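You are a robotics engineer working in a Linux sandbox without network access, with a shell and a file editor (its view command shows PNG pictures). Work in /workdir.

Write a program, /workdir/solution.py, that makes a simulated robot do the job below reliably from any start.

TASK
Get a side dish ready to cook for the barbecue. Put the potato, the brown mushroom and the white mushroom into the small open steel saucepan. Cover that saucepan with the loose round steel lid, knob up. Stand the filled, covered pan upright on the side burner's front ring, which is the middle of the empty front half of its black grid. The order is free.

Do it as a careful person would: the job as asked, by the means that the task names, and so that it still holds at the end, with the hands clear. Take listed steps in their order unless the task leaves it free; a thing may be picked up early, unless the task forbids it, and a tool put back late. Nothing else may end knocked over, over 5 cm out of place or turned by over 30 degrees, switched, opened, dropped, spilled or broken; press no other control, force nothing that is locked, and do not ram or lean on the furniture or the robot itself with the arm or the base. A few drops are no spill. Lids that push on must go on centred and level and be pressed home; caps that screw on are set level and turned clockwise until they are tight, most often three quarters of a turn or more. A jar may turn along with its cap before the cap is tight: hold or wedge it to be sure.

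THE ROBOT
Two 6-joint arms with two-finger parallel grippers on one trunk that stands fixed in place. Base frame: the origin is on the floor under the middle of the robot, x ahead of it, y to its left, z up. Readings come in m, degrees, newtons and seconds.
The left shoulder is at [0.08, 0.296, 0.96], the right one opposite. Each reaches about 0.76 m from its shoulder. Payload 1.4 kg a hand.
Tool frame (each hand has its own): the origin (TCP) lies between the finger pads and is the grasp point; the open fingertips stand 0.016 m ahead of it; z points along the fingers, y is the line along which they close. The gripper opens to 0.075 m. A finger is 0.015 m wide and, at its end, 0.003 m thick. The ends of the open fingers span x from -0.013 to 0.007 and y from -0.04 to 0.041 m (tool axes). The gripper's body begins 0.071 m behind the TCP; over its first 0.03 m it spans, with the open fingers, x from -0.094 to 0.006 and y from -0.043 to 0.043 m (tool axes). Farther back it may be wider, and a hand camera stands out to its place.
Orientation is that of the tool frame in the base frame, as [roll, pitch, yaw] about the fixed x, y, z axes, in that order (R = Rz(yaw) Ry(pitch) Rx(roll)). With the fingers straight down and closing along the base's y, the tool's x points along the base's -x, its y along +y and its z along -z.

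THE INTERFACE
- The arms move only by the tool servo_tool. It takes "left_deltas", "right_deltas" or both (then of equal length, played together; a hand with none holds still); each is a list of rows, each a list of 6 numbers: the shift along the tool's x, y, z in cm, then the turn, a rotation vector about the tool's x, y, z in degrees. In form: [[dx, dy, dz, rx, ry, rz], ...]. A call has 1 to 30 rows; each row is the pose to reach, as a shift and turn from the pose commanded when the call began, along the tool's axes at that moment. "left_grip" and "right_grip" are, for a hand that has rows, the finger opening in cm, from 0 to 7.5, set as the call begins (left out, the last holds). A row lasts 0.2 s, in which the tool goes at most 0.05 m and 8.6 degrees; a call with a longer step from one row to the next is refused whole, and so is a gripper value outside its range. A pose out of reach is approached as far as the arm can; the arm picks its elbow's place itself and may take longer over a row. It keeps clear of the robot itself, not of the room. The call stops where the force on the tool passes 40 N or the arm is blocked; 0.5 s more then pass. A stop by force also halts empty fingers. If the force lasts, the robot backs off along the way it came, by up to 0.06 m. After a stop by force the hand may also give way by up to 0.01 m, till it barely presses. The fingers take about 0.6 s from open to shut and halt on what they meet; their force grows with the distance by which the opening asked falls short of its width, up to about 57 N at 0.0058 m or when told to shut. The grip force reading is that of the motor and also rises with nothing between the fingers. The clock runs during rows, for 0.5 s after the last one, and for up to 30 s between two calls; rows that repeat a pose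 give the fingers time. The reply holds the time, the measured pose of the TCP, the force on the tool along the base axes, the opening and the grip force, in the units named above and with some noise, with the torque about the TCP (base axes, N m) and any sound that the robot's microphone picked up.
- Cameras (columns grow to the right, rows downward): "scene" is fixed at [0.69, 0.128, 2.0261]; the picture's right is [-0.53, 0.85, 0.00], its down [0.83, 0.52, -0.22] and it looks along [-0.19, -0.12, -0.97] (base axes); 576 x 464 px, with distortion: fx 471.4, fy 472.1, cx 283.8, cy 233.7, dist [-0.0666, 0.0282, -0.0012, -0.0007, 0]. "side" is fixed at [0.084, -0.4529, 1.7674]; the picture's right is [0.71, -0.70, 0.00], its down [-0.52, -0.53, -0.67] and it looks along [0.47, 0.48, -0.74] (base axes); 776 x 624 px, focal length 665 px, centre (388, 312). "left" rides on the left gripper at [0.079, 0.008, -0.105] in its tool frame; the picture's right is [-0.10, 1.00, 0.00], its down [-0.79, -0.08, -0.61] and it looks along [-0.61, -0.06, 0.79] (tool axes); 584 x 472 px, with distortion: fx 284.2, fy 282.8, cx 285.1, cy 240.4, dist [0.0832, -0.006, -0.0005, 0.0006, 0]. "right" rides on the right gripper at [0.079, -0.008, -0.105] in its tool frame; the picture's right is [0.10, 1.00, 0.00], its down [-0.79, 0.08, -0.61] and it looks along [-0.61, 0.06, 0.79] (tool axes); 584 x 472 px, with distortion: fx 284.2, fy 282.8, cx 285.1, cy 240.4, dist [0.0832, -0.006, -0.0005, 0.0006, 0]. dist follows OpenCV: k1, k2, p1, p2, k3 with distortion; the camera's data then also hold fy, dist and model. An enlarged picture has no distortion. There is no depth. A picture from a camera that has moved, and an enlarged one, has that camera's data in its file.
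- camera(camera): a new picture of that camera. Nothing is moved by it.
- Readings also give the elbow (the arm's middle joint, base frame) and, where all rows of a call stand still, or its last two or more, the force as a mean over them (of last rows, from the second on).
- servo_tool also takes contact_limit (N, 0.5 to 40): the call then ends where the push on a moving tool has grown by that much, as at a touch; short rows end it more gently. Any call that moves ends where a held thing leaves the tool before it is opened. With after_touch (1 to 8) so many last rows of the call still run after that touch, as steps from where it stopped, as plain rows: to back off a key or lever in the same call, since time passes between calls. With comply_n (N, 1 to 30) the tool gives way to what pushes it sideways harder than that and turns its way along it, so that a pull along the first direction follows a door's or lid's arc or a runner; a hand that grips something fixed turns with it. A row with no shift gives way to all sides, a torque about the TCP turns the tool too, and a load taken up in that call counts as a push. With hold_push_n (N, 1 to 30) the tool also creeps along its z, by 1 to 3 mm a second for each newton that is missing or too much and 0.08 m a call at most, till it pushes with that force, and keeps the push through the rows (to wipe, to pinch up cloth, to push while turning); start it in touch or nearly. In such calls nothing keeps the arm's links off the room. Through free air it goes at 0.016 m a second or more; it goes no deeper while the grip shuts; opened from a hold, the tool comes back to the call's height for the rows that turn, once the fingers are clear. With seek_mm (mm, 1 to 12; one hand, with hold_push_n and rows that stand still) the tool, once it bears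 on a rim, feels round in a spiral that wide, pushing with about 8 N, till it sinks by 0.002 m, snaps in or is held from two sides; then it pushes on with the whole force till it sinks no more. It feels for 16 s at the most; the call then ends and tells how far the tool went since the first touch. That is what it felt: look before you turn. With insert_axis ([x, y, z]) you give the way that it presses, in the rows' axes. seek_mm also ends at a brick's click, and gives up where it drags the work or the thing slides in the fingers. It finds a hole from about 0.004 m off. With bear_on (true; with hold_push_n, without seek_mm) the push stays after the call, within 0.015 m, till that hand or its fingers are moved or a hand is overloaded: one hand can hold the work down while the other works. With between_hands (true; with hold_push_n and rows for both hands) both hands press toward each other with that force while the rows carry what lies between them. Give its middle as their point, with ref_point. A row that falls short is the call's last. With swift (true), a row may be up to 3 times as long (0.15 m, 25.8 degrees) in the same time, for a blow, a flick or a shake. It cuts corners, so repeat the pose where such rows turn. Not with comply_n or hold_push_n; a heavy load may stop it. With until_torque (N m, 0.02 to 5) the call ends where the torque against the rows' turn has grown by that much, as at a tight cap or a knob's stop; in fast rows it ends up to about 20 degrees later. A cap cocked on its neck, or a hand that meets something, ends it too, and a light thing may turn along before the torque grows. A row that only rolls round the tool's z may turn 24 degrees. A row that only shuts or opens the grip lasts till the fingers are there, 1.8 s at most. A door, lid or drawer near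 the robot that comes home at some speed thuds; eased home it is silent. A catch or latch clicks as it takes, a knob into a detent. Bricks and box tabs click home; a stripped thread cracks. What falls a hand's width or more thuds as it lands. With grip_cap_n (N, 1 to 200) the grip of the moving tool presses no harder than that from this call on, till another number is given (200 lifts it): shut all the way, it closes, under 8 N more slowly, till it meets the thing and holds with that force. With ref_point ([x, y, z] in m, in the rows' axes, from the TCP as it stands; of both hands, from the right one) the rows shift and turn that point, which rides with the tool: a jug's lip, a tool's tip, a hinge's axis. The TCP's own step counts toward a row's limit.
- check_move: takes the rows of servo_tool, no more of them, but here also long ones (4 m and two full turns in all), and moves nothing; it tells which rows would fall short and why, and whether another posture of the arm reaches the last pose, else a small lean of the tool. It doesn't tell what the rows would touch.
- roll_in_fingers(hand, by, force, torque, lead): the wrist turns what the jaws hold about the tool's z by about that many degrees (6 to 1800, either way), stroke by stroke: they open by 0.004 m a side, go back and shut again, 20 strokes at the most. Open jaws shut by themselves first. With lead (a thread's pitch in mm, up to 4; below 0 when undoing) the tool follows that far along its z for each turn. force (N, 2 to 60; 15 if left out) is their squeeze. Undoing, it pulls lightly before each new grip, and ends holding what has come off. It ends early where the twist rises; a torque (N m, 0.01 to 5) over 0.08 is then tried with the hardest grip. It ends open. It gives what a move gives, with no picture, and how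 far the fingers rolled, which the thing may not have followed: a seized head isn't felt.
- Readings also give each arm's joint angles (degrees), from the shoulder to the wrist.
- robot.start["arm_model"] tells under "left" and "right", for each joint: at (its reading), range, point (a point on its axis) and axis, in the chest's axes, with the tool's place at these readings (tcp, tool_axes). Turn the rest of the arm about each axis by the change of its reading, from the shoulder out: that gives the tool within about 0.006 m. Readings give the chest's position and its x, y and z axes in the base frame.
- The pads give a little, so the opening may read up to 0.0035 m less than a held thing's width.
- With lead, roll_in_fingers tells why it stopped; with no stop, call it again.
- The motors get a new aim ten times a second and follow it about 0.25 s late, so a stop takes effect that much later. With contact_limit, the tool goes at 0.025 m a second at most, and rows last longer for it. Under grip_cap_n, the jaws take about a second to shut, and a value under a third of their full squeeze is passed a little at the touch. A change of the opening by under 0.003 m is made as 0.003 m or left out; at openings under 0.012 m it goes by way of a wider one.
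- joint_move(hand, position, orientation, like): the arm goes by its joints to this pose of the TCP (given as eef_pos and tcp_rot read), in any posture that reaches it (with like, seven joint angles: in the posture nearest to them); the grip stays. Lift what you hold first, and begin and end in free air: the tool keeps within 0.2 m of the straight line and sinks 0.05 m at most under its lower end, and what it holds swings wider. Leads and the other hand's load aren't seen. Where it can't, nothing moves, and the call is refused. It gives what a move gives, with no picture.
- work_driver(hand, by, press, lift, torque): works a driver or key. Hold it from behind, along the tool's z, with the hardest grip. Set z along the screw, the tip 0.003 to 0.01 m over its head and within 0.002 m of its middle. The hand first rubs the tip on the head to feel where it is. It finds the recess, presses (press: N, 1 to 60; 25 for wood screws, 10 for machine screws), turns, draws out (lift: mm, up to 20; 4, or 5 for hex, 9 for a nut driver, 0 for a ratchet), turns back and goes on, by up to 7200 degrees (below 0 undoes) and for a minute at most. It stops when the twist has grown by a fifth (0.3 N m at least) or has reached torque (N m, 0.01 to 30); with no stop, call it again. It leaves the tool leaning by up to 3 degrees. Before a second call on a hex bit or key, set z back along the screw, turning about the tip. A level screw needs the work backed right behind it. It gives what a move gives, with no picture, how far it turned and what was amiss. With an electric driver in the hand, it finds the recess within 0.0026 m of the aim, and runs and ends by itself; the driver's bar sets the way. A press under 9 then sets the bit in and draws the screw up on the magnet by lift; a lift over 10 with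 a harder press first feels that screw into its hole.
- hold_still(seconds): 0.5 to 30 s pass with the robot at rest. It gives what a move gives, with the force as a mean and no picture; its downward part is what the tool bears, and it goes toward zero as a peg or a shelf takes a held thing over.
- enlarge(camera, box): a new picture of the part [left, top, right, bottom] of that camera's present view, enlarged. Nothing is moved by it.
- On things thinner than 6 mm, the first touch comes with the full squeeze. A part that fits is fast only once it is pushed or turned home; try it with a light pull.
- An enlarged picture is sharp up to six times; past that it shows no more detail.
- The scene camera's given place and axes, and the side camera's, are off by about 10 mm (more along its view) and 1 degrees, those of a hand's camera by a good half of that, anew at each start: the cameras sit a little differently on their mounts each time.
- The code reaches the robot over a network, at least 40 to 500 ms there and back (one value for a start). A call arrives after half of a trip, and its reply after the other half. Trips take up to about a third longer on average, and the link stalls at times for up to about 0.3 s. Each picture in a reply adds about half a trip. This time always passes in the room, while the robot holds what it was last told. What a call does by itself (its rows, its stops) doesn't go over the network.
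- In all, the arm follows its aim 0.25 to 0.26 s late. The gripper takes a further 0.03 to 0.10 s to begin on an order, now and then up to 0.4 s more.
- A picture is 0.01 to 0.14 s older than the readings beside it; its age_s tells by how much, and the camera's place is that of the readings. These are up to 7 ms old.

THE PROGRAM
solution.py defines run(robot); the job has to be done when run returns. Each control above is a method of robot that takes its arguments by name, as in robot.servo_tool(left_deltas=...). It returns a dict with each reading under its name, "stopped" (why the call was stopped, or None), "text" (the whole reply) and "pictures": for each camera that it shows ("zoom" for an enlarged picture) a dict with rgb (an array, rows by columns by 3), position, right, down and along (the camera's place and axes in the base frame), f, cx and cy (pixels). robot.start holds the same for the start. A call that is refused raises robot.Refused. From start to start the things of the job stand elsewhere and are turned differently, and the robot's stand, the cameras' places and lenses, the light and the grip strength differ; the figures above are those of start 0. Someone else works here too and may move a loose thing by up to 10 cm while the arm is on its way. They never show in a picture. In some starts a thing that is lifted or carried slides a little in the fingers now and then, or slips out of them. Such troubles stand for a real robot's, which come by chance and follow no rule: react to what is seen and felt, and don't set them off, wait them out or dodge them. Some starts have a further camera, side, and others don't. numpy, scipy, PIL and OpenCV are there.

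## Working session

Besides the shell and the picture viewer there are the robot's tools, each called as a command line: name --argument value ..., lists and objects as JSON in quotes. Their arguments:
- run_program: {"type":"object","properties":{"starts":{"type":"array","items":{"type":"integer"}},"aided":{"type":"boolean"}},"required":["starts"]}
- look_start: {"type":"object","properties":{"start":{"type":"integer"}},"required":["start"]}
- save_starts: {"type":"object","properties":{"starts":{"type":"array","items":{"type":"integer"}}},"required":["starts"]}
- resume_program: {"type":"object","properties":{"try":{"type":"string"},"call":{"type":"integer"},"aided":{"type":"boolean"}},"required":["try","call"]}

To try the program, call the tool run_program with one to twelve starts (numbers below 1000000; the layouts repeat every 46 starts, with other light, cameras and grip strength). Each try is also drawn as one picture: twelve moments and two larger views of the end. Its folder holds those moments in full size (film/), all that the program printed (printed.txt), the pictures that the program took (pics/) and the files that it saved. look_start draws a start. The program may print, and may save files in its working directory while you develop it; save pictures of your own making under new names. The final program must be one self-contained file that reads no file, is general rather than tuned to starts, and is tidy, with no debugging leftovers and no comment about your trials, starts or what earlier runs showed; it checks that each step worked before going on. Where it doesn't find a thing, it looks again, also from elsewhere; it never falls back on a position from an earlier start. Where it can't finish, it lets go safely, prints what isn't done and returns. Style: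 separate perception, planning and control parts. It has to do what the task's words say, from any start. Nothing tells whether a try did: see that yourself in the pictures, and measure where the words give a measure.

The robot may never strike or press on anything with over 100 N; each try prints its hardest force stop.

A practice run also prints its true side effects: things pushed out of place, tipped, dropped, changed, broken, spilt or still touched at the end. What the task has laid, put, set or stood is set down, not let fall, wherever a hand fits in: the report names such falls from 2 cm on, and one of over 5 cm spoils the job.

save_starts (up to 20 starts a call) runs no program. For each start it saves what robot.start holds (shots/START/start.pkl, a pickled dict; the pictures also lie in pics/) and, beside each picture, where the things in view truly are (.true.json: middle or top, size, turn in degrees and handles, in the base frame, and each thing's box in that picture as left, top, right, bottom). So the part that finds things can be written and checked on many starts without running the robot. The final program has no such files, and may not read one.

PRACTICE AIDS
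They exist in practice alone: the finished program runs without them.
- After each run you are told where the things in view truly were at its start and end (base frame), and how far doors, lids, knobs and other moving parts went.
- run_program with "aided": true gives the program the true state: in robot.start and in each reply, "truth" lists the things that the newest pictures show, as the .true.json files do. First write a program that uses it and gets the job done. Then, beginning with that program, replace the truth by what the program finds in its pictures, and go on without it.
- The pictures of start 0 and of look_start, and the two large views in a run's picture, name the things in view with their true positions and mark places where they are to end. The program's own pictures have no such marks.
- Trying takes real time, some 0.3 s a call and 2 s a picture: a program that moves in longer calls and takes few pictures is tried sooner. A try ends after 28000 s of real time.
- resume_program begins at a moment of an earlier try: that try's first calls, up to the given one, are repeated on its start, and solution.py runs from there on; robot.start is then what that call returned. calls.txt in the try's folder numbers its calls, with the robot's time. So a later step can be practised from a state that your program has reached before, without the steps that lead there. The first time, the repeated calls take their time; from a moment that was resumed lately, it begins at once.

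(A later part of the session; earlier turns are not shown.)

```bash
cd /workdir && cat src/d_world.py; cat dev/wrap.py; cat dev/gx.py
```

```text
# ----------------------------------------------------------------------------------------------
# Perception: where the things and the hands are
# ----------------------------------------------------------------------------------------------

class Belief:
    """The joint covariance of six error terms for each camera, arm and thing."""

    def __init__(self, names):
        self.slots = {name: 6 * k + np.arange(6) for k, name in enumerate(names)}
        self.covariance = np.eye(6 * len(names))

    def rows(self, names):
        return np.concatenate([self.slots[name] for name in names])

    def of(self, names):
        return self.covariance[np.ix_(self.rows(names), self.rows(names))]

    def loosen(self, name, deviations):
        self.covariance[self.slots[name], self.slots[name]] += np.square(deviations)

    def reset(self, name, deviations):
        self.covariance[self.slots[name]] = self.covariance[:, self.slots[name]] = 0
        self.loosen(name, deviations)

    def absorb(self, names, fit):
        """Takes in a fit of some errors and returns what follows from it for all of them."""
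        prior = self.of(names)
        gain = np.linalg.solve(prior, self.covariance[self.rows(names)]).T
        self.covariance -= gain @ (prior - fit.covariance) @ gain.T
        changes = gain @ fit.parameters
        return {name: changes[slot] for name, slot in self.slots.items()}


class World:
    """The best estimate of the things' poses, of the arms' joint errors and of the cameras' mounts.

    Riders are the things in the pan and the lid that closes it; their poses are kept in the pan's frame.
    """
    JOINT_ERROR = np.array([0.8, 1.0, 1.2, 1.5, 1.5, 1.2]) * DEG
    JOINT_PLAY = np.array([0.35, 0.3, 0.35, 0.5, 0.5, 0.5]) * DEG
    WORK_AREA = (0.3, -0.8), (1.1, 0.7)
    LEAST_SEEN, LEAST_SUPPORT, FOUND_SUPPORT = 20, 0.35, 0.55

    def __init__(self, robot, arms):
        self.robot, self.arms, self.things = robot, arms, make_things()
        self.belief = Belief(["scene", *HANDS, *self.things])
        self.belief.reset("scene", spread(10, 16, 0.8, 0.8))
        self.scene = Picture.from_reply(robot.start["pictures"]["scene"])
        self.mounts, self.last_joints, self.riders = {}, {}, {}
        for hand in HANDS:
            self.belief.reset(hand, self.JOINT_ERROR)

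    def __getitem__(self, name):
        if name in self.riders:
            return self.things[name].at(self["saucepan"].pose @ self.riders[name])
        for arm in self.arms.values():
            if arm.load == name:
                return self.things[name].at(arm.pose @ arm.grip)
        return self.things[name]

    def knows(self, name):
        """Whether a thing has a known place of its own."""
        return self.things[name].pose is not None

    def unknown(self):
        return [name for name in self.things if not self.knows(name) and name not in self.riders]

    def is_standing(self, name):
        return self.knows(name) and all(arm.load != name for arm in self.arms.values())

    def contents(self):
        return [self[name] for name in self.riders if name != "lid"]

    def standing(self, *without):
        """The things whose places are known and that no hand holds."""
        names = [name for name in self.things if self.is_standing(name) and name not in without]
        return [self[name] for name in names] + (self.contents() if "saucepan" in names else [])

    def floor_under(self, thing):
        """The level at which a thing would come to rest if it were let go."""
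        if thing.name != "saucepan" and self.knows("saucepan") and self["saucepan"].holds(thing):
            return self["saucepan"].position[2] + (Pan.HEIGHT if thing.name == "lid" else Pan.FLOOR)
        return self["side burner"].floor_under(thing.position)

    def put(self, thing, deviations):
        self.forget(thing.name)
        self.things[thing.name] = thing
        self.belief.reset(thing.name, deviations)

    def forget(self, name):
        self.things[name] = self.things[name].at(None)
        self.riders.pop(name, None)
        if name == "lid":
            self.things["saucepan"].lid = None

    def stow(self, thing):
        """From now on the thing goes wherever the pan goes."""
        self.forget(thing.name)
        self.riders[thing.name] = inverse(self["saucepan"].pose) @ thing.pose
        if thing.name == "lid":
            self.things["saucepan"].lid = thing.at(self.riders["lid"])

    def stow_vegetables(self):
        for name, thing in list(self.things.items()):
            if isinstance(thing, Vegetable) and self.is_standing(name) and self["saucepan"].holds(thing):
                self.stow(thing)

    def calibrate_mount(self, hand, data):
        """Finds the camera's true place on the hand from the outline of the fingers; the best result is kept."""
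        arm, picture = self.arms[hand], Picture.from_reply(data)
        nominal = inverse(arm.reading) @ picture.pose
        fitter = OutlineFit(picture, [Fingers(arm.opening)], lambda change: [inverse(nudged(nominal, change))],
                            np.diag(spread(5, 5, 0.5, 0.5) ** 2))
        along = np.r_[nominal[:3, 2], 0, 0, 0]
        fit = max((fitter.search(start=depth * MM * along) for depth in (-10, 0, 10)), key=lambda fit: fit.score)
        if fit.support[0] > self.mounts.get(hand, (None, -1))[1]:
            self.mounts[hand] = nudged(nominal, fit.parameters), fit.support[0]

    def eye(self, camera):
        return self.scene.pose if camera == "scene" else self.arms[camera].pose @ self.mounts[camera][0]

    def take(self, camera, around=None, half_width=0.17):
        """A new picture, enlarged round a point if one is given, with its camera's best known pose."""
        if around is None:
            picture = Picture.from_reply(self.robot.camera(camera=camera)["pictures"][camera])
        else:
            half = half_width * self.scene.focal[0] / norm(around - self.scene.pose[:3, 3])
            middle = np.clip(self.scene.project(around), half, self.scene.size - half)
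            box = [int(edge) for edge in (*(middle - half), *(middle + half))]
            picture = Picture.from_reply(self.robot.enlarge(camera=camera, box=box)["pictures"]["zoom"])
        picture.pose = self.eye(camera)
        for hand, arm in self.arms.items():
            for part in Gripper.convex_parts(arm.opening):
                picture.hide(carry(arm.pose, part), 2 * MM if hand == camera else 6 * MM)
            if hand != camera:
                centres, radii = Gripper.body_balls()
                balls = [*zip(carry(arm.pose, centres), radii), *zip(*arm_balls(hand, arm.joints + arm.offsets))]
                for centre, radius in balls:
                    picture.hide(centre[None], radius + 6 * MM)
        return picture

    def fit(self, picture, camera, names, screens):
        """The errors of a camera, of the arms and of things that best explain a picture; and their names."""
        holders = {arm.load: hand for hand, arm in self.arms.items() if arm.load in names}
        hands = [hand for hand in HANDS if hand == camera or hand in holders.values()]
        slots = ["scene"] * (camera == "scene") + hands + names

        def placing(errors):
            errors = dict(zip(slots, errors.reshape(-1, 6)))
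            tools = {hand: forward(hand, self.arms[hand].joints + self.arms[hand].offsets + errors[hand])
                     for hand in hands}
            eye = inverse(nudged(picture.pose, errors[camera]) if camera == "scene"
                          else tools[camera] @ self.mounts[camera][0])
            return [eye @ (tools[holders[name]] @ nudged(self.arms[holders[name]].grip, errors[name])
                           if name in holders else nudged(self.things[name].pose, errors[name])) for name in names]

        things, screens = [self.things[name] for name in names], [self[name] for name in screens]
        return OutlineFit(picture, things, placing, self.belief.of(slots), screens).search(), slots

    def match(self, picture, camera, names, least_support, screens=()):
        """Tells of each thing in good view whether it is near its place; if all are, the fit is taken in."""
        fit, slots = self.fit(picture, camera, names, screens)
        verdicts = {name: bool(support >= least_support)
                    for name, seen, support in zip(names, fit.seen, fit.support) if seen >= self.LEAST_SEEN}
        if all(verdicts.values()):
            self.apply(self.belief.absorb(slots, fit))
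            picture.pose = self.eye(camera)
        return verdicts

    def correct(self, picture, camera, names, sought):
        """Corrects the estimates by a picture and gives the verdicts; sought things get a second, wider search."""
        for hand, arm in self.arms.items():
            travel = np.abs(arm.joints - self.last_joints.get(hand, 0)).max()
            self.last_joints[hand] = arm.joints
            self.belief.loosen(hand, self.JOINT_PLAY * np.clip(travel / (15 * DEG), 0.4 * (hand == camera), 1.3))
            if arm.load:
                self.belief.loosen(arm.load, self[arm.load].creep)
        names = [name for name in names if self.knows(name) and picture.shows(picture.outline(self[name])[0]).any()]
        for name in names:
            self.belief.loosen(name, spread(0.5, 0, 0, 0.2))
        verdicts, doubtful = {}, []
        while names and not all((verdicts := self.match(picture, camera, names, self.LEAST_SUPPORT)).values()):
            doubtful += [name for name in verdicts if not verdicts[name]]
            names = [name for name in names if name not in doubtful]
        for name in doubtful:
            verdicts[name] = False
            if name in sought:
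                self.belief.loosen(name, spread(10, 3, 3, 10))
                verdicts.update(self.match(picture, camera, [name], self.FOUND_SUPPORT, names))
        return verdicts

    def apply(self, changes):
        self.scene.pose = nudged(self.scene.pose, changes["scene"])
        for name, thing in self.things.items():
            if self.knows(name):
                self.things[name] = thing.at(nudged(thing.pose, changes[name]))
        for hand, arm in self.arms.items():
            arm.offsets = arm.offsets + changes[hand]
            if arm.load:
                arm.grip = nudged(arm.grip, changes[arm.load])

    def look_at(self, name, camera):
        """Looks at a thing and its neighbours. Tells whether it is still there, or None if it is out of sight."""
        spot = self[name].spot
        names = [other for other in self.things if self.knows(other)
                 and (camera == "scene" if other == "side burner" else norm(self[other].position - spot) < 0.2)]
        return self.correct(self.take(camera, spot if camera == "scene" else None), camera, names, [name]).get(name)

    def find(self, picture):
        """Searches a picture for things whose places are not known, and enters those that it finds."""
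        view = picture.from_above(*self.WORK_AREA, 1.5 * MM)
        loose = spread(50, 0.5, 0.2, 5)
        if not self.knows("side burner"):
            for place in likely_places(view, self.things["side burner"], lambda place: True, 1):
                support, burner = fit_place(picture, at_front_end(view, fit_place(picture, place)[1]))
                if support > self.FOUND_SUPPORT:
                    self.put(burner, loose)
        if not self.knows("side burner"):
            return
        burner, others = self["side burner"], self.standing("side burner")

        def allowed(place):
            return (burner.is_work_area(place.position) and place.shows_in(picture)
                    and not any(place.overlaps(other) for other in others))

        def rated(place):
            """A pan needs a handle, and any outline finds some edges on the grid."""
            floor = burner.floor_under(place.position)
            handle, place = along_handle(view, place) if isinstance(place, Pan) else (0.1, place)
            support, place = fit_place(picture, on_floor(picture, place, floor), others)
            return support + handle - 0.1 - 0.15 * (floor > COUNTER), place

        options = []
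        for name in self.unknown():
            fits = map(rated, likely_places(view, self.things[name], allowed, 3))
            options.append([(0, None)] + [(merit, place) for merit, place in fits if merit > self.FOUND_SUPPORT])
        for choice in sorted(itertools.product(*options), key=lambda choice: -sum(merit for merit, _ in choice)):
            places = [place for _, place in choice if place]
            if not any(one.overlaps(other) for one, other in itertools.combinations(places, 2)):
                for place in places:
                    self.put(place, loose)
                return

    def search(self, camera):
        """Checks the known things in a new picture and searches it for the others."""
        picture, names = self.take(camera), list(self.things)
        if camera == "scene":
            for name, there in self.correct(picture, camera, names, names).items():
                if not there and name != "side burner" and self.is_standing(name):
                    self.forget(name)
        if self.unknown():
            self.find(picture)
            if not self.knows("saucepan") and "lid" in self.riders:
                self.forget("lid")
                self.find(picture)
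            self.correct(picture, camera, names if camera == "scene" else names[1:], names)

    def inspect_pan(self):
        """Looks closely from above, to see how the lid sits on the pan or else what lies in it."""
        if "lid" in self.riders:
            self.put(self["lid"], spread(3, 1, 1, 3))
        covered = self.is_standing("lid") and self["saucepan"].holds(self["lid"])
        expected = [] if covered else self.contents()
        for thing in expected:
            self.put(thing, thing.unrest)
        picture, names = self.take("scene", self["saucepan"].position), list(self.things)
        verdicts = self.correct(picture, "scene", names, names)
        unseen = [thing for thing in expected if verdicts.get(thing.name) is False]
        if covered and any(thing.brown and thing.shows_in(picture) for thing in self.contents()):
            self.forget("lid")
        elif covered and self["saucepan"].is_closed_by(self["lid"]):
            self.stow(self["lid"])
        for thing in unseen:
            self.forget(thing.name)
        if self.unknown():
            self.find(self.take("scene"))
        for thing in unseen:
            if not self.knows(thing.name):
                self.stow(thing)
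        self.stow_vegetables()
"""Logging wrapper for development runs: details go to dbg.txt, fit overlays to look_NNN.jpg."""
import sys,pickle,traceback,time; sys.path.insert(0,'/workdir/dev')
import sol
from util import *
DBG=[None]
def dbg(*a):
    if DBG[0] is None: DBG[0]=open('dbg.txt','w')
    print(len(SPY[0].log)-1,*a,file=DBG[0],flush=True)
def say(*a): dbg(*a); print(len(SPY[0].log)-1,*a)
class Spy:
    def __init__(s,robot): s.r=robot; s.start=robot.start; s.Refused=robot.Refused; s.log=[('start',{},robot.start)]; s.truth={}; s.last=dict(robot.start); s.keep(robot.start)
    def keep(s,o):
        if o.get('truth'): s.truth=o['truth']
    def __getattr__(s,name):
        def call(**k):
            o=getattr(s.r,name)(**k); s.log.append((name,k,o)); s.last.update(o); s.keep(o)
            if o.get('stopped'): say('STOP',o['stopped'][:110])
            if name=='servo_tool' and 'out of reach' in o['text']: say('REACH',o['text'][o['text'].find('out of reach')-20:][:150])
            for key in o:
                if 'sound' in key or 'heard' in key: say('SOUND',key,o[key])
            return o
        return call
OVER=[True]; SPY=[None]; LAST=[None]; STATES={}
_search=sol.OutlineFit.search
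def search(self,*a,**k):
    r=_search(self,*a,**k); LAST[0]=(self,r,overlay(self,r) if OVER[0] else None); return r
sol.OutlineFit.search=search
def overlay(f,r):
    im=(255*(f.picture.rgb[...,::-1]/255.)**.8).astype(np.uint8).copy(); im[f.picture.hidden>0]=(im[f.picture.hidden>0]*.7+[50,0,0]).astype(np.uint8)
    im=dots(f.picture,f.linearise(f.mean)[0],col=(0,0,255),im=im)
    return dots(f.picture,f.linearise(r.parameters)[0],im=im)
def patch(cls,name):
    def deco(f):
        old=getattr(cls,name); setattr(cls,name,lambda *a,**k:f(old,*a,**k))
    return deco
SH={'side burner':'G','saucepan':'S','lid':'L','potato':'P','brown mushroom':'B','white mushroom':'W'}
ints=lambda v:','.join('%d'%x for x in np.round(v))
COUNT={}
@patch(sol.World,'match')
def _(old,self,picture,camera,names,*a,**k):
    ref=lambda:self.arms[camera].pose if camera!='scene' else self.eye(camera)
    before={n:inverse(ref())@self[n].pose for n in names}; R=ref()[:3,:3]
    out=old(self,picture,camera,names,*a,**k); f,r,im=LAST[0]; n=len(SPY[0].log)-1; COUNT[n]=COUNT.get(n,-1)+1
    cv2.imwrite('look_%03d%s.jpg'%(n,' abcdefghijklmnop'[COUNT[n]].strip()),im if camera=='scene' else im[::-1,::-1])
    dbg('  look',camera[0],' '.join('%s%d/%d(%s)'%(SH[m],s*100,c,ints(R@((inverse(ref())@self[m].pose)[:3,3]-before[m][:3,3])/MM)) for m,s,c in zip(names,r.support,r.seen) if c>5),'ABSENT %s'%[SH[n] for n in out if not out[n]] if not all(out.values()) else '')
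    return out
@patch(sol.World,'take')
def _(old,self,*a,**k):
    p=old(self,*a,**k); STATES[len(SPY[0].log)-1]=freeze(self); return p
def freeze(W):
    return dict(things={n:t.pose for n,t in W.things.items()},tumbled=[n for n,t in W.things.items() if isinstance(t,TumbledMushroom)],riders=dict(W.riders),cov=W.belief.covariance.copy(),scene=W.scene.pose,mounts=dict(W.mounts),last=dict(W.last_joints),
                arms={h:{k:v for k,v in vars(a).items() if k!='robot'} for h,a in W.arms.items()})
BASE=make_things(); BALLS={n:t.tumbled() for n,t in BASE.items()}
def thaw(W,S):
    for n,p in S['things'].items():
        if n in S.get('tumbled',[]): W.things[n]=BALLS[n].at(p)
        else: W.things[n]=BASE[n].at(p)
    W.riders=dict(S['riders']); W.things['saucepan'].lid=W.things['lid'].at(W.riders['lid']) if 'lid' in W.riders else None
    W.belief.covariance=S['cov'].copy(); W.scene.pose=S['scene']; W.mounts=dict(S['mounts']); W.last_joints=dict(S['last'])
    for h,a in W.arms.items(): vars(a).update(S['arms'][h])
def truth_line(W):
    T=SPY[0].truth; out=[]
    if not T: return ''
    pan=[t for t in T if t['name']=='small saucepan']
    if not pan: return ''
    y=pan[0]['yaw']*DEG; c=np.array(pan[0]['centre'])-.093*np.array([np.cos(y),np.sin(y),0]); c[2]=pan[0]['foot_top_z'][0]
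    for t in T:
        if t['name'] in('potato','mushroom','small saucepan lid'): out.append('%s %s top%d t%d'%({'potato':'P','mushroom':'M'}.get(t['name'],'L'),ints((t['centre']-c)/MM),round((t['foot_top_z'][1]-c[2])/MM),t['tilt']))
        if t['name']=='front ring': out.append('ring %s'%ints((t['top']-c)/MM))
    return 'pan %s y%d | '%(ints(c/MM),pan[0]['yaw'])+' | '.join(out)
@patch(sol.Job,'survey')
def _(old,self):
    old(self); W=self.world; pan=W['saucepan']
    dbg('SURVEY est  pan %s y%d | '%(ints(pan.position/MM),heading(pan.pose)/DEG)+' | '.join('%s %s'%(SH[n],ints((W[n].position-pan.position)/MM)) for n in W.things if n not in('saucepan','side burner') and n not in W.unknown()),'| ring',ints((W['side burner'].ring-pan.position)/MM))
    dbg('SURVEY true',truth_line(W))
@patch(sol.Worker,'recover')
def _(old,self):
    dbg('RECOVER'); old(self)
@patch(sol,'fit_place')
def _(old,pic,thing,*a,**k):
    out=old(pic,thing,*a,**k); dbg('   cand',SH[thing.name],'%.2f'%out[0],ints(out[1].position/MM),'y%d'%(heading(out[1].pose)/DEG)); return out
@patch(sol.Job,'best_transfer')
def _(old,self,*a):
    cost,row,t=out=old(self,*a); say('PLAN',t.pick.hand[0],SH[t.pick.name],type(t.place).__name__,'%.0f'%cost); dbg('  row',ints(row[:3]/DEG),ints(row[3:5]/MM),row[5:].round(3)); return out
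@patch(sol.Worker,'slide')
def _(old,self,f,row): say('SLIDE',ints(row/DEG),'%.1f'%f.cost(row[None])[0]); old(self,f,row)
@patch(sol.Worker,'let_go')
def _(old,self,level):
    t=self.world[self.arm.load]; dbg('LETGO',SH[t.name],'fall %.0f'%((t.position[2]-level)/MM)); old(self,level)
sol.print=lambda *a:say(*a)
@patch(sol,'replan')
def _(old,f,row):
    out=old(f,row); dbg('  replan %.1f'%out[0]); return out
@patch(sol,'plan_way')
def _(old,*a,**k):
    out=old(*a,**k); dbg('  way %.1f'%out[0]); return out
@patch(sol.Arm,'set_fingers')
def _(old,self,*a,**k):
    old(self,*a,**k); dbg('  fingers',a,'->',self.opening)
@patch(sol.Arm,'settle')
def _(old,self,pose,*a,**k):
    e0=change_between(self.pose,pose); old(self,pose,*a,**k); dbg('  settle',ints(e0/U6),'->',ints(change_between(self.pose,pose)/U6))
def guarded(robot,body):
    SPY[0]=spy=Spy(robot); t0=time.process_time()
    try: body(spy)
    except Exception: traceback.print_exc(file=sys.stdout)
    finally:
        print('cpu',round(time.process_time()-t0),'clock',spy.last['clock'],'calls',len(spy.log)); pickle.dump(spy.log,open('log.pkl','wb')); pickle.dump(STATES,open('states.pkl','wb'))
def snap(spy,name,cam,point,half=.16):
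    pic=Picture.from_reply(spy.start['pictures'][cam]); u=pic.project(np.array([point]))[0]; h=half*pic.focal[0]/norm(point-pic.pose[:3,3])
    box=[int(max(0,u[0]-h)),int(max(0,u[1]-h)),int(min(pic.size[0],u[0]+h)),int(min(pic.size[1],u[1]+h))]
    cv2.imwrite('snap_%03d_%s.jpg'%(len(spy.log),name),spy.enlarge(camera=cam,box=box)['pictures']['zoom']['rgb'][...,::-1])
import pickle
class G:
    def __init__(s,robot,hand): s.r,s.h,s.sg=robot,hand,1
    def g(s,ask=None,cap=None,n=1,move=True):
        s.sg*=-1 if move else 1
        k={s.h+'_deltas':[[0,0,0,0,0,s.sg*.3*move]]*n}
        if ask is not None: k[s.h+'_grip']=ask/10
        if cap is not None: k['grip_cap_n']=cap
        o=s.r.servo_tool(**k); return o['clock'],round(1000*o[s.h+'_gripper_width'],1),o[s.h+'_grip_force']
    def trial(s,wide,ask,cap,more=2,open_cap=200):
        t0=s.g(wide,open_cap,1,False)[0]; a=[s.g(ask,cap)]+[s.g() for _ in range(more)]
        return [(round(t-t0,1),w,f) for t,w,f in a]
def show(a): return '>'.join('%.1f/%.1f'%x[1:] for x in a)
```

```bash
cd /workdir && cat src/a_geometry.py; cat src/b_shapes.py
```

```text
"""Fill a saucepan with a potato and two mushrooms, cover it, and stand it on the side burner.

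The file has five parts: geometry, shapes, perception, planning and control; the job is at the end.
Lengths are in metres, angles in radians, and a pose is a 4 x 4 matrix in the robot's base frame.
"""
import copy
import functools
import itertools

import cv2
import numpy as np
from scipy.spatial.transform import Rotation

MM = 1e-3
DEG = np.pi / 180
UP = np.array([0.0, 0.0, 1.0])
HANDS = ("left", "right")


class Trouble(Exception):
    """A step could not be done."""


# ----------------------------------------------------------------------------------------------
# Geometry and kinematics
# ----------------------------------------------------------------------------------------------

def norm(vectors):
    return np.sqrt(np.einsum("...k,...k->...", vectors, vectors))


def unit(vectors):
    return vectors / (norm(vectors)[..., None] + 1e-12)


def wrap(angle):
    return (angle + np.pi) % (2 * np.pi) - np.pi


def resampled(rows, stops):
    """Rows at fractional indices."""
    return np.column_stack([np.interp(stops, np.arange(len(rows)), column) for column in rows.T])


def shift(x, y, z):
    """Pose(s) that only translate."""
    offsets = np.stack(np.broadcast_arrays(x, y, z), axis=-1)
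    pose = np.zeros(offsets.shape[:-1] + (4, 4)) + np.eye(4)
    pose[..., :3, 3] = offsets
    return pose


def turn(axis, angle):
    """Pose(s) that only rotate about "x", "y" or "z"."""
    i, j = {"x": (1, 2), "y": (2, 0), "z": (0, 1)}[axis]
    pose = np.zeros(np.shape(angle) + (4, 4)) + np.eye(4)
    pose[..., i, i] = pose[..., j, j] = np.cos(angle)
    pose[..., j, i] = np.sin(angle)
    pose[..., i, j] = -np.sin(angle)
    return pose


def inverse(pose):
    return np.linalg.inv(pose)


def carry(pose, points):
    """Points (n, 3) as moved by one pose or by a stack of poses."""
    return points @ np.swapaxes(pose[..., :3, :3], -1, -2) + pose[..., None, :3, 3]


def nudged(pose, change):
    """The pose shifted by change[:3] and turned about its own origin by change[3:], in base axes."""
    result = pose.copy()
    result[:3, 3] += change[:3]
    result[:3, :3] = Rotation.from_rotvec(change[3:]).as_matrix() @ pose[:3, :3]
    return result


def spread(across, height, tip, spin):
    """Standard deviations of a pose, given in millimetres and degrees."""
    return np.array([across * MM, across * MM, height * MM, tip * DEG, tip * DEG, spin * DEG])


def change_between(start, end):
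    """The change with which nudged() leads from start to end."""
    rotation = Rotation.from_matrix(end[:3, :3] @ start[:3, :3].T).as_rotvec()
    return np.concatenate([end[:3, 3] - start[:3, 3], rotation])


def between(start, end, fractions):
    """Poses on the straight way from start to end, for one pair or for stacks; fractions is the first axis."""
    rotation = Rotation.from_matrix(end[..., :3, :3] @ np.swapaxes(start[..., :3, :3], -1, -2)).as_rotvec()
    poses = []
    for fraction in fractions:
        pose = start + fraction * (end - start)
        pose[..., :3, :3] = Rotation.from_rotvec(fraction * rotation).as_matrix() @ start[..., :3, :3]
        poses.append(pose)
    return np.array(poses)


def raised(pose, height):
    return shift(0, 0, height) @ pose


def heading(pose):
    return np.arctan2(pose[..., 1, 0], pose[..., 0, 0])


def lean(pose):
    return np.arccos(np.clip(pose[..., 2, 2], -1, 1))


def tool_turn(yaw, tilt, roll):
    """The fingers point down and forward along yaw, tilted from the vertical and rolled about their axis."""
    return turn("z", yaw) @ turn("y", np.pi - tilt) @ turn("z", roll)


ARM_BASE = {"left": np.array([0.06, 0.3, 0.96]), "right": np.array([0.06, -0.3, 0.96])}
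SHOULDER_OFFSET, UPPER_ARM, WRIST_LINK = 0.02, 0.264, 0.074
FOREARM = np.array([-0.06, 0.0, 0.245])
WRIST_TO_TCP = np.array([0.044, 0.0, 0.1662])
JOINT_LOW = np.array([-140, -60, 14, -88, -88, -118]) * DEG
JOINT_HIGH = np.array([140, 118, 175, 88, 88, 118]) * DEG
JOINT_AXES = np.array([[0, 0, 1], [0, 1, 0], [0, 1, 0], [0, 1, 0], [-1, 0, 0], [0, 0, 1]])
JOINT_STIFFNESS = np.array([80, 80, 80, 10, 10, 10])


def link_frames(hand, joints):
    """The frame after each of the six joints, and the tool's frame."""
    q = np.moveaxis(joints, -1, 0)
    steps = [shift(*ARM_BASE[hand]) @ turn("z", q[0]), shift(SHOULDER_OFFSET, 0, 0) @ turn("y", q[1]),
             shift(0, 0, UPPER_ARM) @ turn("y", q[2]), shift(*FOREARM) @ turn("y", q[3]),
             shift(0, 0, WRIST_LINK) @ turn("x", -q[4]), turn("z", q[5]), shift(*WRIST_TO_TCP)]
    frames = steps[:1]
    for step in steps[1:]:
        frames.append(frames[-1] @ step)
    return frames


def forward(hand, joints):
    return link_frames(hand, joints)[-1]


def solve_joints(hand, pose):
    """Elbow-up joint angles for tool pose(s), and the room (m) that is left to the arm's limits."""
    wrist = pose[..., :3, 3] - pose[..., :3, :3] @ WRIST_TO_TCP - ARM_BASE[hand]
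    azimuth = np.arctan2(wrist[..., 1], wrist[..., 0])
    local = turn("z", -azimuth) @ pose
    pitch = (np.arctan2(local[..., 0, 2], local[..., 2, 2]) + 0.5 * np.pi) % (2 * np.pi) - 0.5 * np.pi
    out = norm(wrist[..., :2]) - SHOULDER_OFFSET - WRIST_LINK * np.sin(pitch)
    height = wrist[..., 2] - WRIST_LINK * np.cos(pitch)
    span, forearm = np.hypot(out, height), norm(FOREARM)
    bend = np.arccos(np.clip((span ** 2 - UPPER_ARM ** 2 - forearm ** 2) / (2 * UPPER_ARM * forearm), -1, 1))
    shoulder = np.arctan2(out, height) - np.arctan2(forearm * np.sin(bend), UPPER_ARM + forearm * np.cos(bend))
    elbow = bend - np.arctan2(FOREARM[0], FOREARM[2])
    joints = np.stack([azimuth, shoulder, elbow, pitch - shoulder - elbow,
                       np.arcsin(np.clip(local[..., 1, 2], -1, 1)),
                       np.arctan2(local[..., 1, 0], local[..., 1, 1])], axis=-1)
    to_limits = np.minimum(joints - JOINT_LOW, JOINT_HIGH - joints).min(axis=-1)
    return joints, np.minimum(0.12 * to_limits, UPPER_ARM + forearm - span)


def sag(hand, joints, point, weight):
    """How far each joint gives under a weight (N) that hangs at a point of the tool's frame."""
    frames = link_frames(hand, joints)
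    centre = carry(frames[-1], point[..., None, :])[..., 0, :]
    torques = [np.sum(frame[..., :3, :3] @ axis * np.cross(weight * UP, centre - frame[..., :3, 3]), axis=-1)
               for frame, axis in zip(frames, JOINT_AXES)]
    return np.stack(torques, axis=-1) / JOINT_STIFFNESS


# ----------------------------------------------------------------------------------------------
# Shapes: the outline that a camera sees, and the distance that a hand must keep
# ----------------------------------------------------------------------------------------------

COUNTER = 0.92
ANY_EDGE, BROWN_INSIDE, DARK_INSIDE, BRIGHT_INSIDE, SHADOW_OUTSIDE = range(5)


def edge(points, tangents, outward, eye, cue):
    """Outline rows: a point, its outward normal across the line of sight, and the kind of edge."""
    normals = unit(np.cross(tangents, points - eye))
    normals *= np.where(np.sum(normals * outward, axis=-1) < 0, -1, 1)[:, None]
    return np.column_stack([points, normals, np.full(len(points), cue)])


def spokes(count, start=0.0, end=2 * np.pi):
    angles = start + (np.arange(count) + 0.5) / count * (end - start)
    return np.column_stack([np.cos(angles), np.sin(angles), np.zeros(count)])


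def ring_points(radius, height, count):
    return radius * spokes(count) + height * UP


def line_points(corners, spacing):
    """Evenly spaced points along a broken line."""
    corners = np.asarray(corners, float)
    along = np.concatenate([[0], np.cumsum(norm(np.diff(corners, axis=0)))])
    stops = np.linspace(0, along[-1], int(np.ceil(along[-1] / spacing)) + 1)
    return np.column_stack([np.interp(stops, along, corners[:, k]) for k in range(3)])


def ring_edge(radius, height, eye, count, cue=ANY_EDGE, facing=0.0, half_arc=np.pi):
    """A level circle about the z axis, or an arc of it that is centred `facing` from the eye's side."""
    middle = np.arctan2(eye[1], eye[0]) + facing
    rays = spokes(count, middle - half_arc, middle + half_arc)
    return edge(radius * rays + height * UP, np.cross(UP, rays), rays, eye, cue)


def line_edge(start, end, outward, eye, count, cue=ANY_EDGE):
    start, end = np.asarray(start, float), np.asarray(end, float)
    points = start + (np.arange(count)[:, None] + 0.5) / count * (end - start)
    return edge(points, end - start, outward, eye, cue)


def tube_edge(start, end, half_width, half_height, eye, count):
    """Both flanks of a tube with an oval section."""
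    rows = line_edge(start, end, UP, eye, count)
    scale = np.array([half_height, half_width, half_height])
    flank = np.zeros_like(rows)
    flank[:, :3] = scale * unit(scale * rows[:, 3:6])
    return np.vstack([rows + flank, rows * [1, 1, 1, -1, -1, -1, 1] - flank])


def convex_edge(surface, eye, count, cue):
    """The silhouette of a convex body that is given by dense surface points."""
    sight = unit(surface.mean(axis=0) - eye)
    across = unit(np.cross(sight, [0.3, 0.5, 0.1] + UP))
    rays = spokes(count)[:, :2] @ np.array([across, np.cross(sight, across)])
    flat = (surface - eye) / ((surface - eye) @ sight)[:, None]
    return edge(surface[np.argmax(flat @ rays.T, axis=0)], np.cross(sight, rays), rays, eye, cue)


def sphere_points(count):
    height = 1 - (2 * np.arange(count) + 1) / count
    angle = np.arange(count) * np.pi * (3 - np.sqrt(5))
    radius = np.sqrt(1 - height ** 2)
    return np.column_stack([radius * np.cos(angle), radius * np.sin(angle), height])


def box_distance(*excess):
    """Distance to a box or a cylinder, from how far a point lies beyond each pair of its faces."""
    outside = np.sqrt(sum(np.maximum(e, 0) ** 2 for e in excess))
    return outside + np.minimum(functools.reduce(np.maximum, excess), 0)


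def segment_distance(points, start, end):
    along = np.clip((points - start) @ (end - start) / np.sum((end - start) ** 2), 0, 1)
    return norm(points - start - along[..., None] * (end - start))


class Thing:
    """A rigid thing. Subclasses give, in its own frame, local_outline, local_distance and a hull."""
    rest_height = outline_height = 0.0
    stays_level = False
    weight_point = np.zeros(3)
    headings = (0.0,)
    unrest, creep, roughness = spread(4, 1, 1, 3), spread(1, 1, 1.5, 1.5), 1.0 * MM

    def __init__(self, name, pose=None):
        self.name, self.pose = name, pose

    def at(self, pose):
        other = copy.copy(self)
        other.pose = pose
        return other

    def resting(self, x, y, yaw=0.0, floor=COUNTER):
        return self.at(shift(x, y, floor + self.rest_height) @ turn("z", yaw))

    @property
    def position(self):
        return self.pose[:3, 3]

    @property
    def spot(self):
        """The point at which to look."""
        return self.position

    @property
    def extent(self):
        return norm(self.hull).max()

    def to_local(self, points):
        return (points - self.position) @ self.pose[:3, :3]

    def distance(self, points):
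        return self.local_distance(self.to_local(points))

    def tumbled(self):
        """The shape to expect once the thing may have rolled."""
        return self

    def shows_in(self, picture):
        """Whether a picture has the thing's colour at its place."""
        return True

    def overlaps(self, other):
        return norm((self.position - other.position)[:2]) < 0.8 * (self.footprint + other.footprint)


class Vegetable(Thing):
    """A rounded body about its middle; a squareness over 2 makes it boxier than an ellipsoid."""
    unrest = spread(8, 4, 10, 12)

    def __init__(self, name, brown):
        super().__init__(name)
        self.brown = brown
        self.surface = self.surface_points(2500)
        self.hull = np.vstack([self.surface_points(70), ring_points(0.008, -self.rest_height, 4)])
        self.width, self.footprint = 2 * self.radii[1], self.radii[1]

    def shows_in(self, picture):
        brightness, brownness = picture.tint(carry(self.pose, self.hull / 2))
        return brownness > 0.25 if self.brown else abs(brownness) < 0.25 and brightness > -0.15

    def overlaps(self, other):
        return super().overlaps(other) and not (isinstance(other, Pan) and other.distance(self.position + MM * UP) > 0.018)

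    def grip_points(self, along):
        return (2 * along[:, None] - 1) * [self.radii[0] - self.radii[1], 0, 0]

    def grip_cost(self, tools):
        """Fingers that close on a slant make a round body roll in them."""
        return (tools[:, 2, 1] / 0.45) ** 2 + (tools[:, 0, 3] / 0.025) ** 2

    def gauge(self, scaled):
        length, girth = np.abs(scaled[..., 0]), norm(scaled[..., 1:])
        return (length ** self.squareness + girth ** self.squareness) ** (1 / self.squareness) + 1e-9

    def surface_points(self, count):
        rays = sphere_points(count)
        return rays / self.gauge(rays)[:, None] * self.radii

    def local_outline(self, eye):
        return convex_edge(self.surface, eye, 48, BROWN_INSIDE if self.brown else ANY_EDGE)

    def local_distance(self, points):
        scaled = points / self.radii
        gauge, girth = self.gauge(scaled), norm(scaled[..., 1:]) + 1e-9
        lengthwise = (np.abs(scaled[..., 0]) / gauge) ** (self.squareness - 1) / self.radii[0]
        crosswise = (girth / gauge) ** (self.squareness - 1) * norm(scaled[..., 1:] / self.radii[1:]) / girth
        return (gauge - 1) / (np.hypot(lengthwise, crosswise) + 1e-9)


class Potato(Vegetable):
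    radii, squareness, rest_height = np.array([45, 31.5, 26.5]) * MM, 2.6, 26.5 * MM
    weight, squeeze = 1.6, 20.0
    headings = np.arange(0, 180, 15) * DEG


class Mushroom(Vegetable):
    """The cap; the short stem under it only raises it."""
    radii, squareness, rest_height = np.array([24.7, 24.7, 18]) * MM, 2.0, 26 * MM
    weight, squeeze = 0.3, 4.0

    def tumbled(self):
        return TumbledMushroom(self.name, self.brown).at(self.pose)


class TumbledMushroom(Mushroom):
    """A mushroom that lies in any way is roughly a ball."""
    radii, rest_height, roughness = np.full(3, 22.5 * MM), 22.5 * MM, 2.2 * MM


class Lid(Thing):
    """The lid: its origin is under its middle, level with the low lip on which it stands."""
    RIM, LIP, DOME, KNOB, KNOB_HEIGHT, KNOB_THICKNESS = np.array([74, 3.5, 17, 14.2, 34.5, 9]) * MM
    hull = np.vstack([ring_points(RIM, 0, 36), ring_points(RIM / 2, 0, 8), [[0, 0, 0], [0, 0, 0.039]]])
    knob_surface = np.vstack([ring_points(r * MM, h * MM, 40) for r, h in ((14.2, 31), (14.2, 37), (12, 39), (7, 25))])
    dome_surface = np.vstack([ring_points(r * MM, (17 - 10.5 * (r / 74) ** 2) * MM, 120) for r in range(74, 0, -9)])
    width, footprint, stays_level, squeeze, weight = 2 * KNOB, RIM, True, 200.0, 1.8

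    def grip_points(self, along):
        return np.tile(self.KNOB_HEIGHT * UP, (len(along), 1))

    def grip_cost(self, tools):
        return (tools[:, 2, 1] / 0.25) ** 2

    def overlaps(self, other):
        return super().overlaps(other) and self.position[2] < other.position[2] + Pan.HEIGHT / 2

    def local_outline(self, eye):
        knob = convex_edge(self.knob_surface, eye, 20, ANY_EDGE)
        knob = knob[knob[:, 2] > 0.028]
        near = ring_edge(self.RIM, self.LIP, eye, 28, SHADOW_OUTSIDE, half_arc=1.3)
        far = convex_edge(self.dome_surface, eye, 64, ANY_EDGE)
        far = far[(far[:, :2] @ unit(eye[:2]) < 0.02) | (far[:, 2] > 2.2 * self.LIP)]
        return np.vstack([near, far, knob])

    def local_distance(self, points):
        radius, height = norm(points[..., :2]), points[..., 2]
        top = self.DOME - (self.DOME - 2 * self.LIP) * np.minimum(radius / self.RIM, 1) ** 2
        knob = box_distance(radius - self.KNOB, np.abs(height - self.KNOB_HEIGHT) - self.KNOB_THICKNESS / 2)
        return np.minimum(box_distance(radius - self.RIM, np.maximum(height - top, -height)), knob)


class Pan(Thing):
    """The saucepan: its origin is under the middle of its base and its handle runs along x.

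    Once the lid is on it, the two count as one thing; the weight is that of the filled and covered pan.
    """
    RIM, WALL, BORE, HEIGHT, FLOOR = np.array([72, 69, 67, 86, 3]) * MM
    HANDLE = np.array([[69, 0, 68], [146, 0, 108], [258, 0, 128]]) * MM
    HANDLE_WIDTH, HANDLE_THICKNESS = 17 * MM, 8 * MM
    hull = np.vstack([ring_points(WALL, 0, 20), ring_points(RIM, HEIGHT, 20), line_points(HANDLE, 0.02)])
    width, stays_level, squeeze = HANDLE_WIDTH, True, 200.0
    weight, weight_point = 9.6, np.array([10, 0, 50]) * MM
    headings, outline_height, footprint = np.arange(0, 360, 4.5) * DEG, HEIGHT, RIM
    lid = None

    def grip_points(self, along):
        return resampled(self.HANDLE, 0.5 + 0.4 * along)

    def grip_cost(self, tools):
        """The fingers should close on the handle's flat faces, near the pan."""
        lengthwise = unit(self.HANDLE[1] - self.HANDLE[0])
        askew = np.sum(np.square(tools[:, :3, 1] @ np.array([lengthwise, [0, 1, 0]]).T / [0.1, 0.25]), axis=1)
        return askew + ((tools[:, 0, 3] - 0.105) / 0.03) ** 2

    def top_outline(self, eye):
        if self.lid is None and eye[2] < self.HEIGHT + 0.05 * norm(eye[:2]):
            return ring_edge(self.WALL, self.HEIGHT, eye, 24, half_arc=1.1)
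        if self.lid is None:
            return np.vstack([ring_edge(self.BORE, self.HEIGHT - MM, eye, 20, half_arc=1.0),
                              ring_edge(self.RIM, self.HEIGHT - MM, eye, 44, facing=np.pi, half_arc=np.pi - 1.0)])
        rows = self.lid.local_outline(self.lid.to_local(eye))
        return np.column_stack([carry(self.lid.pose, rows[:, :3]), rows[:, 3:6] @ self.lid.pose[:3, :3].T, rows[:, 6]])

    def local_outline(self, eye):
        root, bend, end = self.HANDLE
        section = 0.45 * self.HANDLE_WIDTH, 0.5 * self.HANDLE_THICKNESS
        rows = [self.top_outline(eye), tube_edge(0.8 * root + 0.2 * bend, bend, *section, eye, 8),
                tube_edge(bend, end, *section, eye, 10), line_edge(end - [0, 0.007, 0], end + [0, 0.007, 0], end, eye, 4)]
        if norm(eye[:2]) > 0.6 * abs(eye[2]) + self.RIM:
            flank = np.arccos(self.WALL / norm(eye[:2]))
            rows.append(ring_edge(self.WALL - 3 * MM, 1.5 * MM, eye, 16, SHADOW_OUTSIDE, half_arc=0.7 * flank))
            for ray in spokes(2, -2 * flank, 2 * flank) @ turn("z", np.arctan2(eye[1], eye[0]))[:3, :3].T:
                rows.append(line_edge(self.WALL * ray + 0.012 * UP, self.WALL * ray + 0.075 * UP, ray, eye, 8))
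        return np.vstack(rows)

    def overlaps(self, other):
        return other.overlaps(self)

    def holds(self, thing):
        return norm(self.to_local(thing.position)[:2]) < self.BORE

    def is_closed_by(self, lid):
        offset = lid.position - self.position - self.HEIGHT * UP
        return norm(offset[:2]) < 6.5 * MM and abs(offset[2]) < 15 * MM

    def local_distance(self, points):
        radius, height = norm(points[..., :2]), points[..., 2]
        parts = [box_distance(np.abs(radius - (self.BORE + self.RIM) / 2) - (self.RIM - self.BORE) / 2,
                              np.abs(height - self.HEIGHT / 2) - self.HEIGHT / 2),
                 box_distance(radius - self.WALL, np.abs(height) - self.FLOOR)]
        parts += [segment_distance(points, *self.HANDLE[k:k + 2]) - self.HANDLE_WIDTH / 2 for k in (0, 1)]
        return np.minimum.reduce(parts + ([self.lid.distance(points)] if self.lid else []))


class Burner(Thing):
    """The side burner in its counter: the origin is the middle of the grid's top and x runs to its back."""
    rest_height = 28 * MM
    CROSS_BARS = np.linspace(-0.28, 0.28, 13)
    LONG_BARS = np.array([-0.15, -0.075, 0.075, 0.15])
    BAR = 8 * MM
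    FRONT_RING = np.array([-0.172, -0.008, 0.0])
    COUNTER_EDGE = -0.31
    extent = np.inf
    headings = np.arange(-60, 90, 2.5) * DEG

    @property
    def ring(self):
        return carry(self.pose, self.FRONT_RING[None])[0]

    spot = ring

    def from_edge(self, points):
        return self.to_local(points)[..., 0] - self.COUNTER_EDGE

    def floor_under(self, point):
        x, y, _ = self.to_local(point)
        return COUNTER + self.rest_height * (abs(x) < 0.286 and abs(y) < 0.156)

    def is_work_area(self, point):
        """Whether a point is over the free counter or the front half of the grid."""
        x, y, _ = self.to_local(point)
        return x > self.COUNTER_EDGE - 0.015 and (y < -0.2 or x < 0 and y < 0.3)

    def long_bar_edges(self, start, end, eye, count):
        return np.vstack([line_edge([start, y + side * self.BAR / 2, 0], [end, y + side * self.BAR / 2, 0],
                                    [0, side, 0], eye, count, BRIGHT_INSIDE)
                          for y in self.LONG_BARS for side in (-1, 1)])

    def local_outline(self, eye):
        """Both flanks of the bars of the grid's front half."""
        rows = [line_edge([x + side * self.BAR / 2, -0.15, 0], [x + side * self.BAR / 2, 0.15, 0], [side, 0, 0],
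                          eye, 8, BRIGHT_INSIDE) for x in self.CROSS_BARS[:7] for side in (-1, 1)]
        return np.vstack(rows + [self.long_bar_edges(self.CROSS_BARS[0], 0, eye, 6)])

    def local_distance(self, points):
        """To the grid, its steel frame, the counter, the control panel, the rear half and the grill."""
        x, y, z = np.moveaxis(points, -1, 0)
        return np.minimum.reduce([box_distance(-0.286 - x, np.abs(y) - 0.156, z),
                                  box_distance(-0.32 - x, np.abs(y) - 0.195, z + 0.02),
                                  box_distance(self.COUNTER_EDGE - x, z + self.rest_height),
                                  box_distance(-0.42 - x, np.abs(y) - 0.2, z + 0.085),
                                  box_distance(0.04 - x, -0.1 - y, z - 0.17),
                                  np.maximum(0.53 * (x + 0.35) - 0.85 * (y - 0.32), -0.5 - x)])


def clearance(points, obstacles, radii=0.0):
    """The smallest gap between each set of balls and the obstacles."""
    gaps = np.full(points.shape[:-1], 0.06)
    for thing in obstacles:
        near = norm(points - thing.position) < thing.extent + 0.06
        gaps[near] = np.minimum(gaps[near], thing.distance(points[near]))
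    return (gaps - radii).min(axis=-1)


def make_things():
    things = [Burner("side burner"), Pan("saucepan"), Lid("lid"), Potato("potato", brown=True),
              Mushroom("brown mushroom", brown=True), Mushroom("white mushroom", brown=False)]
    return {thing.name: thing for thing in things}


class Gripper:
    """The hand in its tool frame. A finger's y is counted outward from its inner face."""
    WIDE = 0.075
    FRONT_RIDGE = np.array([[6.5, 3, 16], [6.5, 7.9, -11], [6.5, 23.5, -48], [6.5, 23.5, -62]]) * MM
    BACK_RIDGE = np.array([[-2.5, 0, 16], [-18, 0.4, 0], [-37, 1.8, -20], [-55, 3.7, -35], [-73, 0, -45],
                           [-92, 0, -50], [-92, 0, -66]]) * MM
    CAMERA = np.array([86, 0, -114]) * MM

    @classmethod
    @functools.lru_cache()
    def finger_points(cls, opening):
        """Points along the edges of both fingers."""
        thickness = np.interp(-cls.BACK_RIDGE[:, 2], -cls.FRONT_RIDGE[:, 2], cls.FRONT_RIDGE[:, 1])
        outer_back = cls.BACK_RIDGE * [1, 0, 1] + thickness[:, None] * [0, 1, 0]
        pad = np.array([[6.5, 0, 16], [6.5, 0, 2], [6.5, 0, -12], [6.5, 0, -30], [-3, 0, 16], [-3, 0, 4],
                        [-3, 0, -8], [-11, 0, 7], [-17, 0, -2], [-15, 0, -16], [-28, 0, -12]]) * MM
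        finger = np.vstack([line_points(cls.FRONT_RIDGE, 9 * MM), line_points(outer_back[:6], 16 * MM), pad])
        finger[:, 1] += opening / 2
        return np.vstack([finger, finger * [1, -1, 1]])

    @classmethod
    @functools.lru_cache()
    def body_balls(cls):
        """Centres and radii of balls that outline the gripper's body, its camera and the wrist."""
        frame = np.array([[0, -39, -64], [0, 39, -64], [-86, 39, -64], [-86, -39, -64], [0, -39, -64]]) * MM
        parts = [(line_points(frame, 18 * MM), 9 * MM), (line_points(frame[:2] - 0.02 * UP, 20 * MM), 9 * MM),
                 (line_points([[0, 0, -0.116], cls.CAMERA], 15 * MM), 12 * MM), (cls.CAMERA[None], 22 * MM),
                 (line_points([[-0.044, 0, -0.11], [-0.044, 0, -0.19]], 30 * MM), 33 * MM)]
        return np.vstack([p for p, _ in parts]), np.concatenate([np.full(len(p), r) for p, r in parts])

    @classmethod
    def finger_outline(cls, opening, eye):
        rows = []
        for side in (-1, 1):
            front, back = ((ridge + [0, opening / 2, 0]) * [1, side, 1] for ridge in (cls.FRONT_RIDGE, cls.BACK_RIDGE))
            rows += [line_edge(front[k], front[k + 1], [0, side, 0], eye, 10, DARK_INSIDE) for k in (0, 1)]
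            rows += [line_edge(back[k], back[k + 1], [0, -side, 0], eye, 5, DARK_INSIDE) for k in (0, 1, 2)]
            rows.append(line_edge(front[0], front[0] - [0, side * 2 * MM, 0], UP, eye, 3, DARK_INSIDE))
        return np.vstack(rows)

    @classmethod
    def convex_parts(cls, opening):
        finger = np.vstack([cls.FRONT_RIDGE, cls.BACK_RIDGE, cls.FRONT_RIDGE * [1, 0, 1],
                            [[-0.092, 0.0235, -0.05], [-0.092, 0.0235, -0.066]]]) + [0, opening / 2, 0]
        body = np.array([[x, y, z] for x in (6, -92) for y in (-45, 45) for z in (-56, -85)]) * MM
        return [finger, finger * [1, -1, 1], body]


def arm_balls(hand, joints):
    """Centres (..., n, 3) and radii of balls that outline the forearm and the wrist."""
    frames = link_frames(hand, joints)
    parts = [carry(frames[2], np.linspace(0, 1, 6)[:, None] * UP * FOREARM[2] + [FOREARM[0], 0, 0]),
             carry(frames[4], np.array([[-0.055, 0, 0], [0, 0, 0]]))]
    centres = np.concatenate(parts, axis=-2)
    return centres, np.full(centres.shape[-2], 0.045)
```

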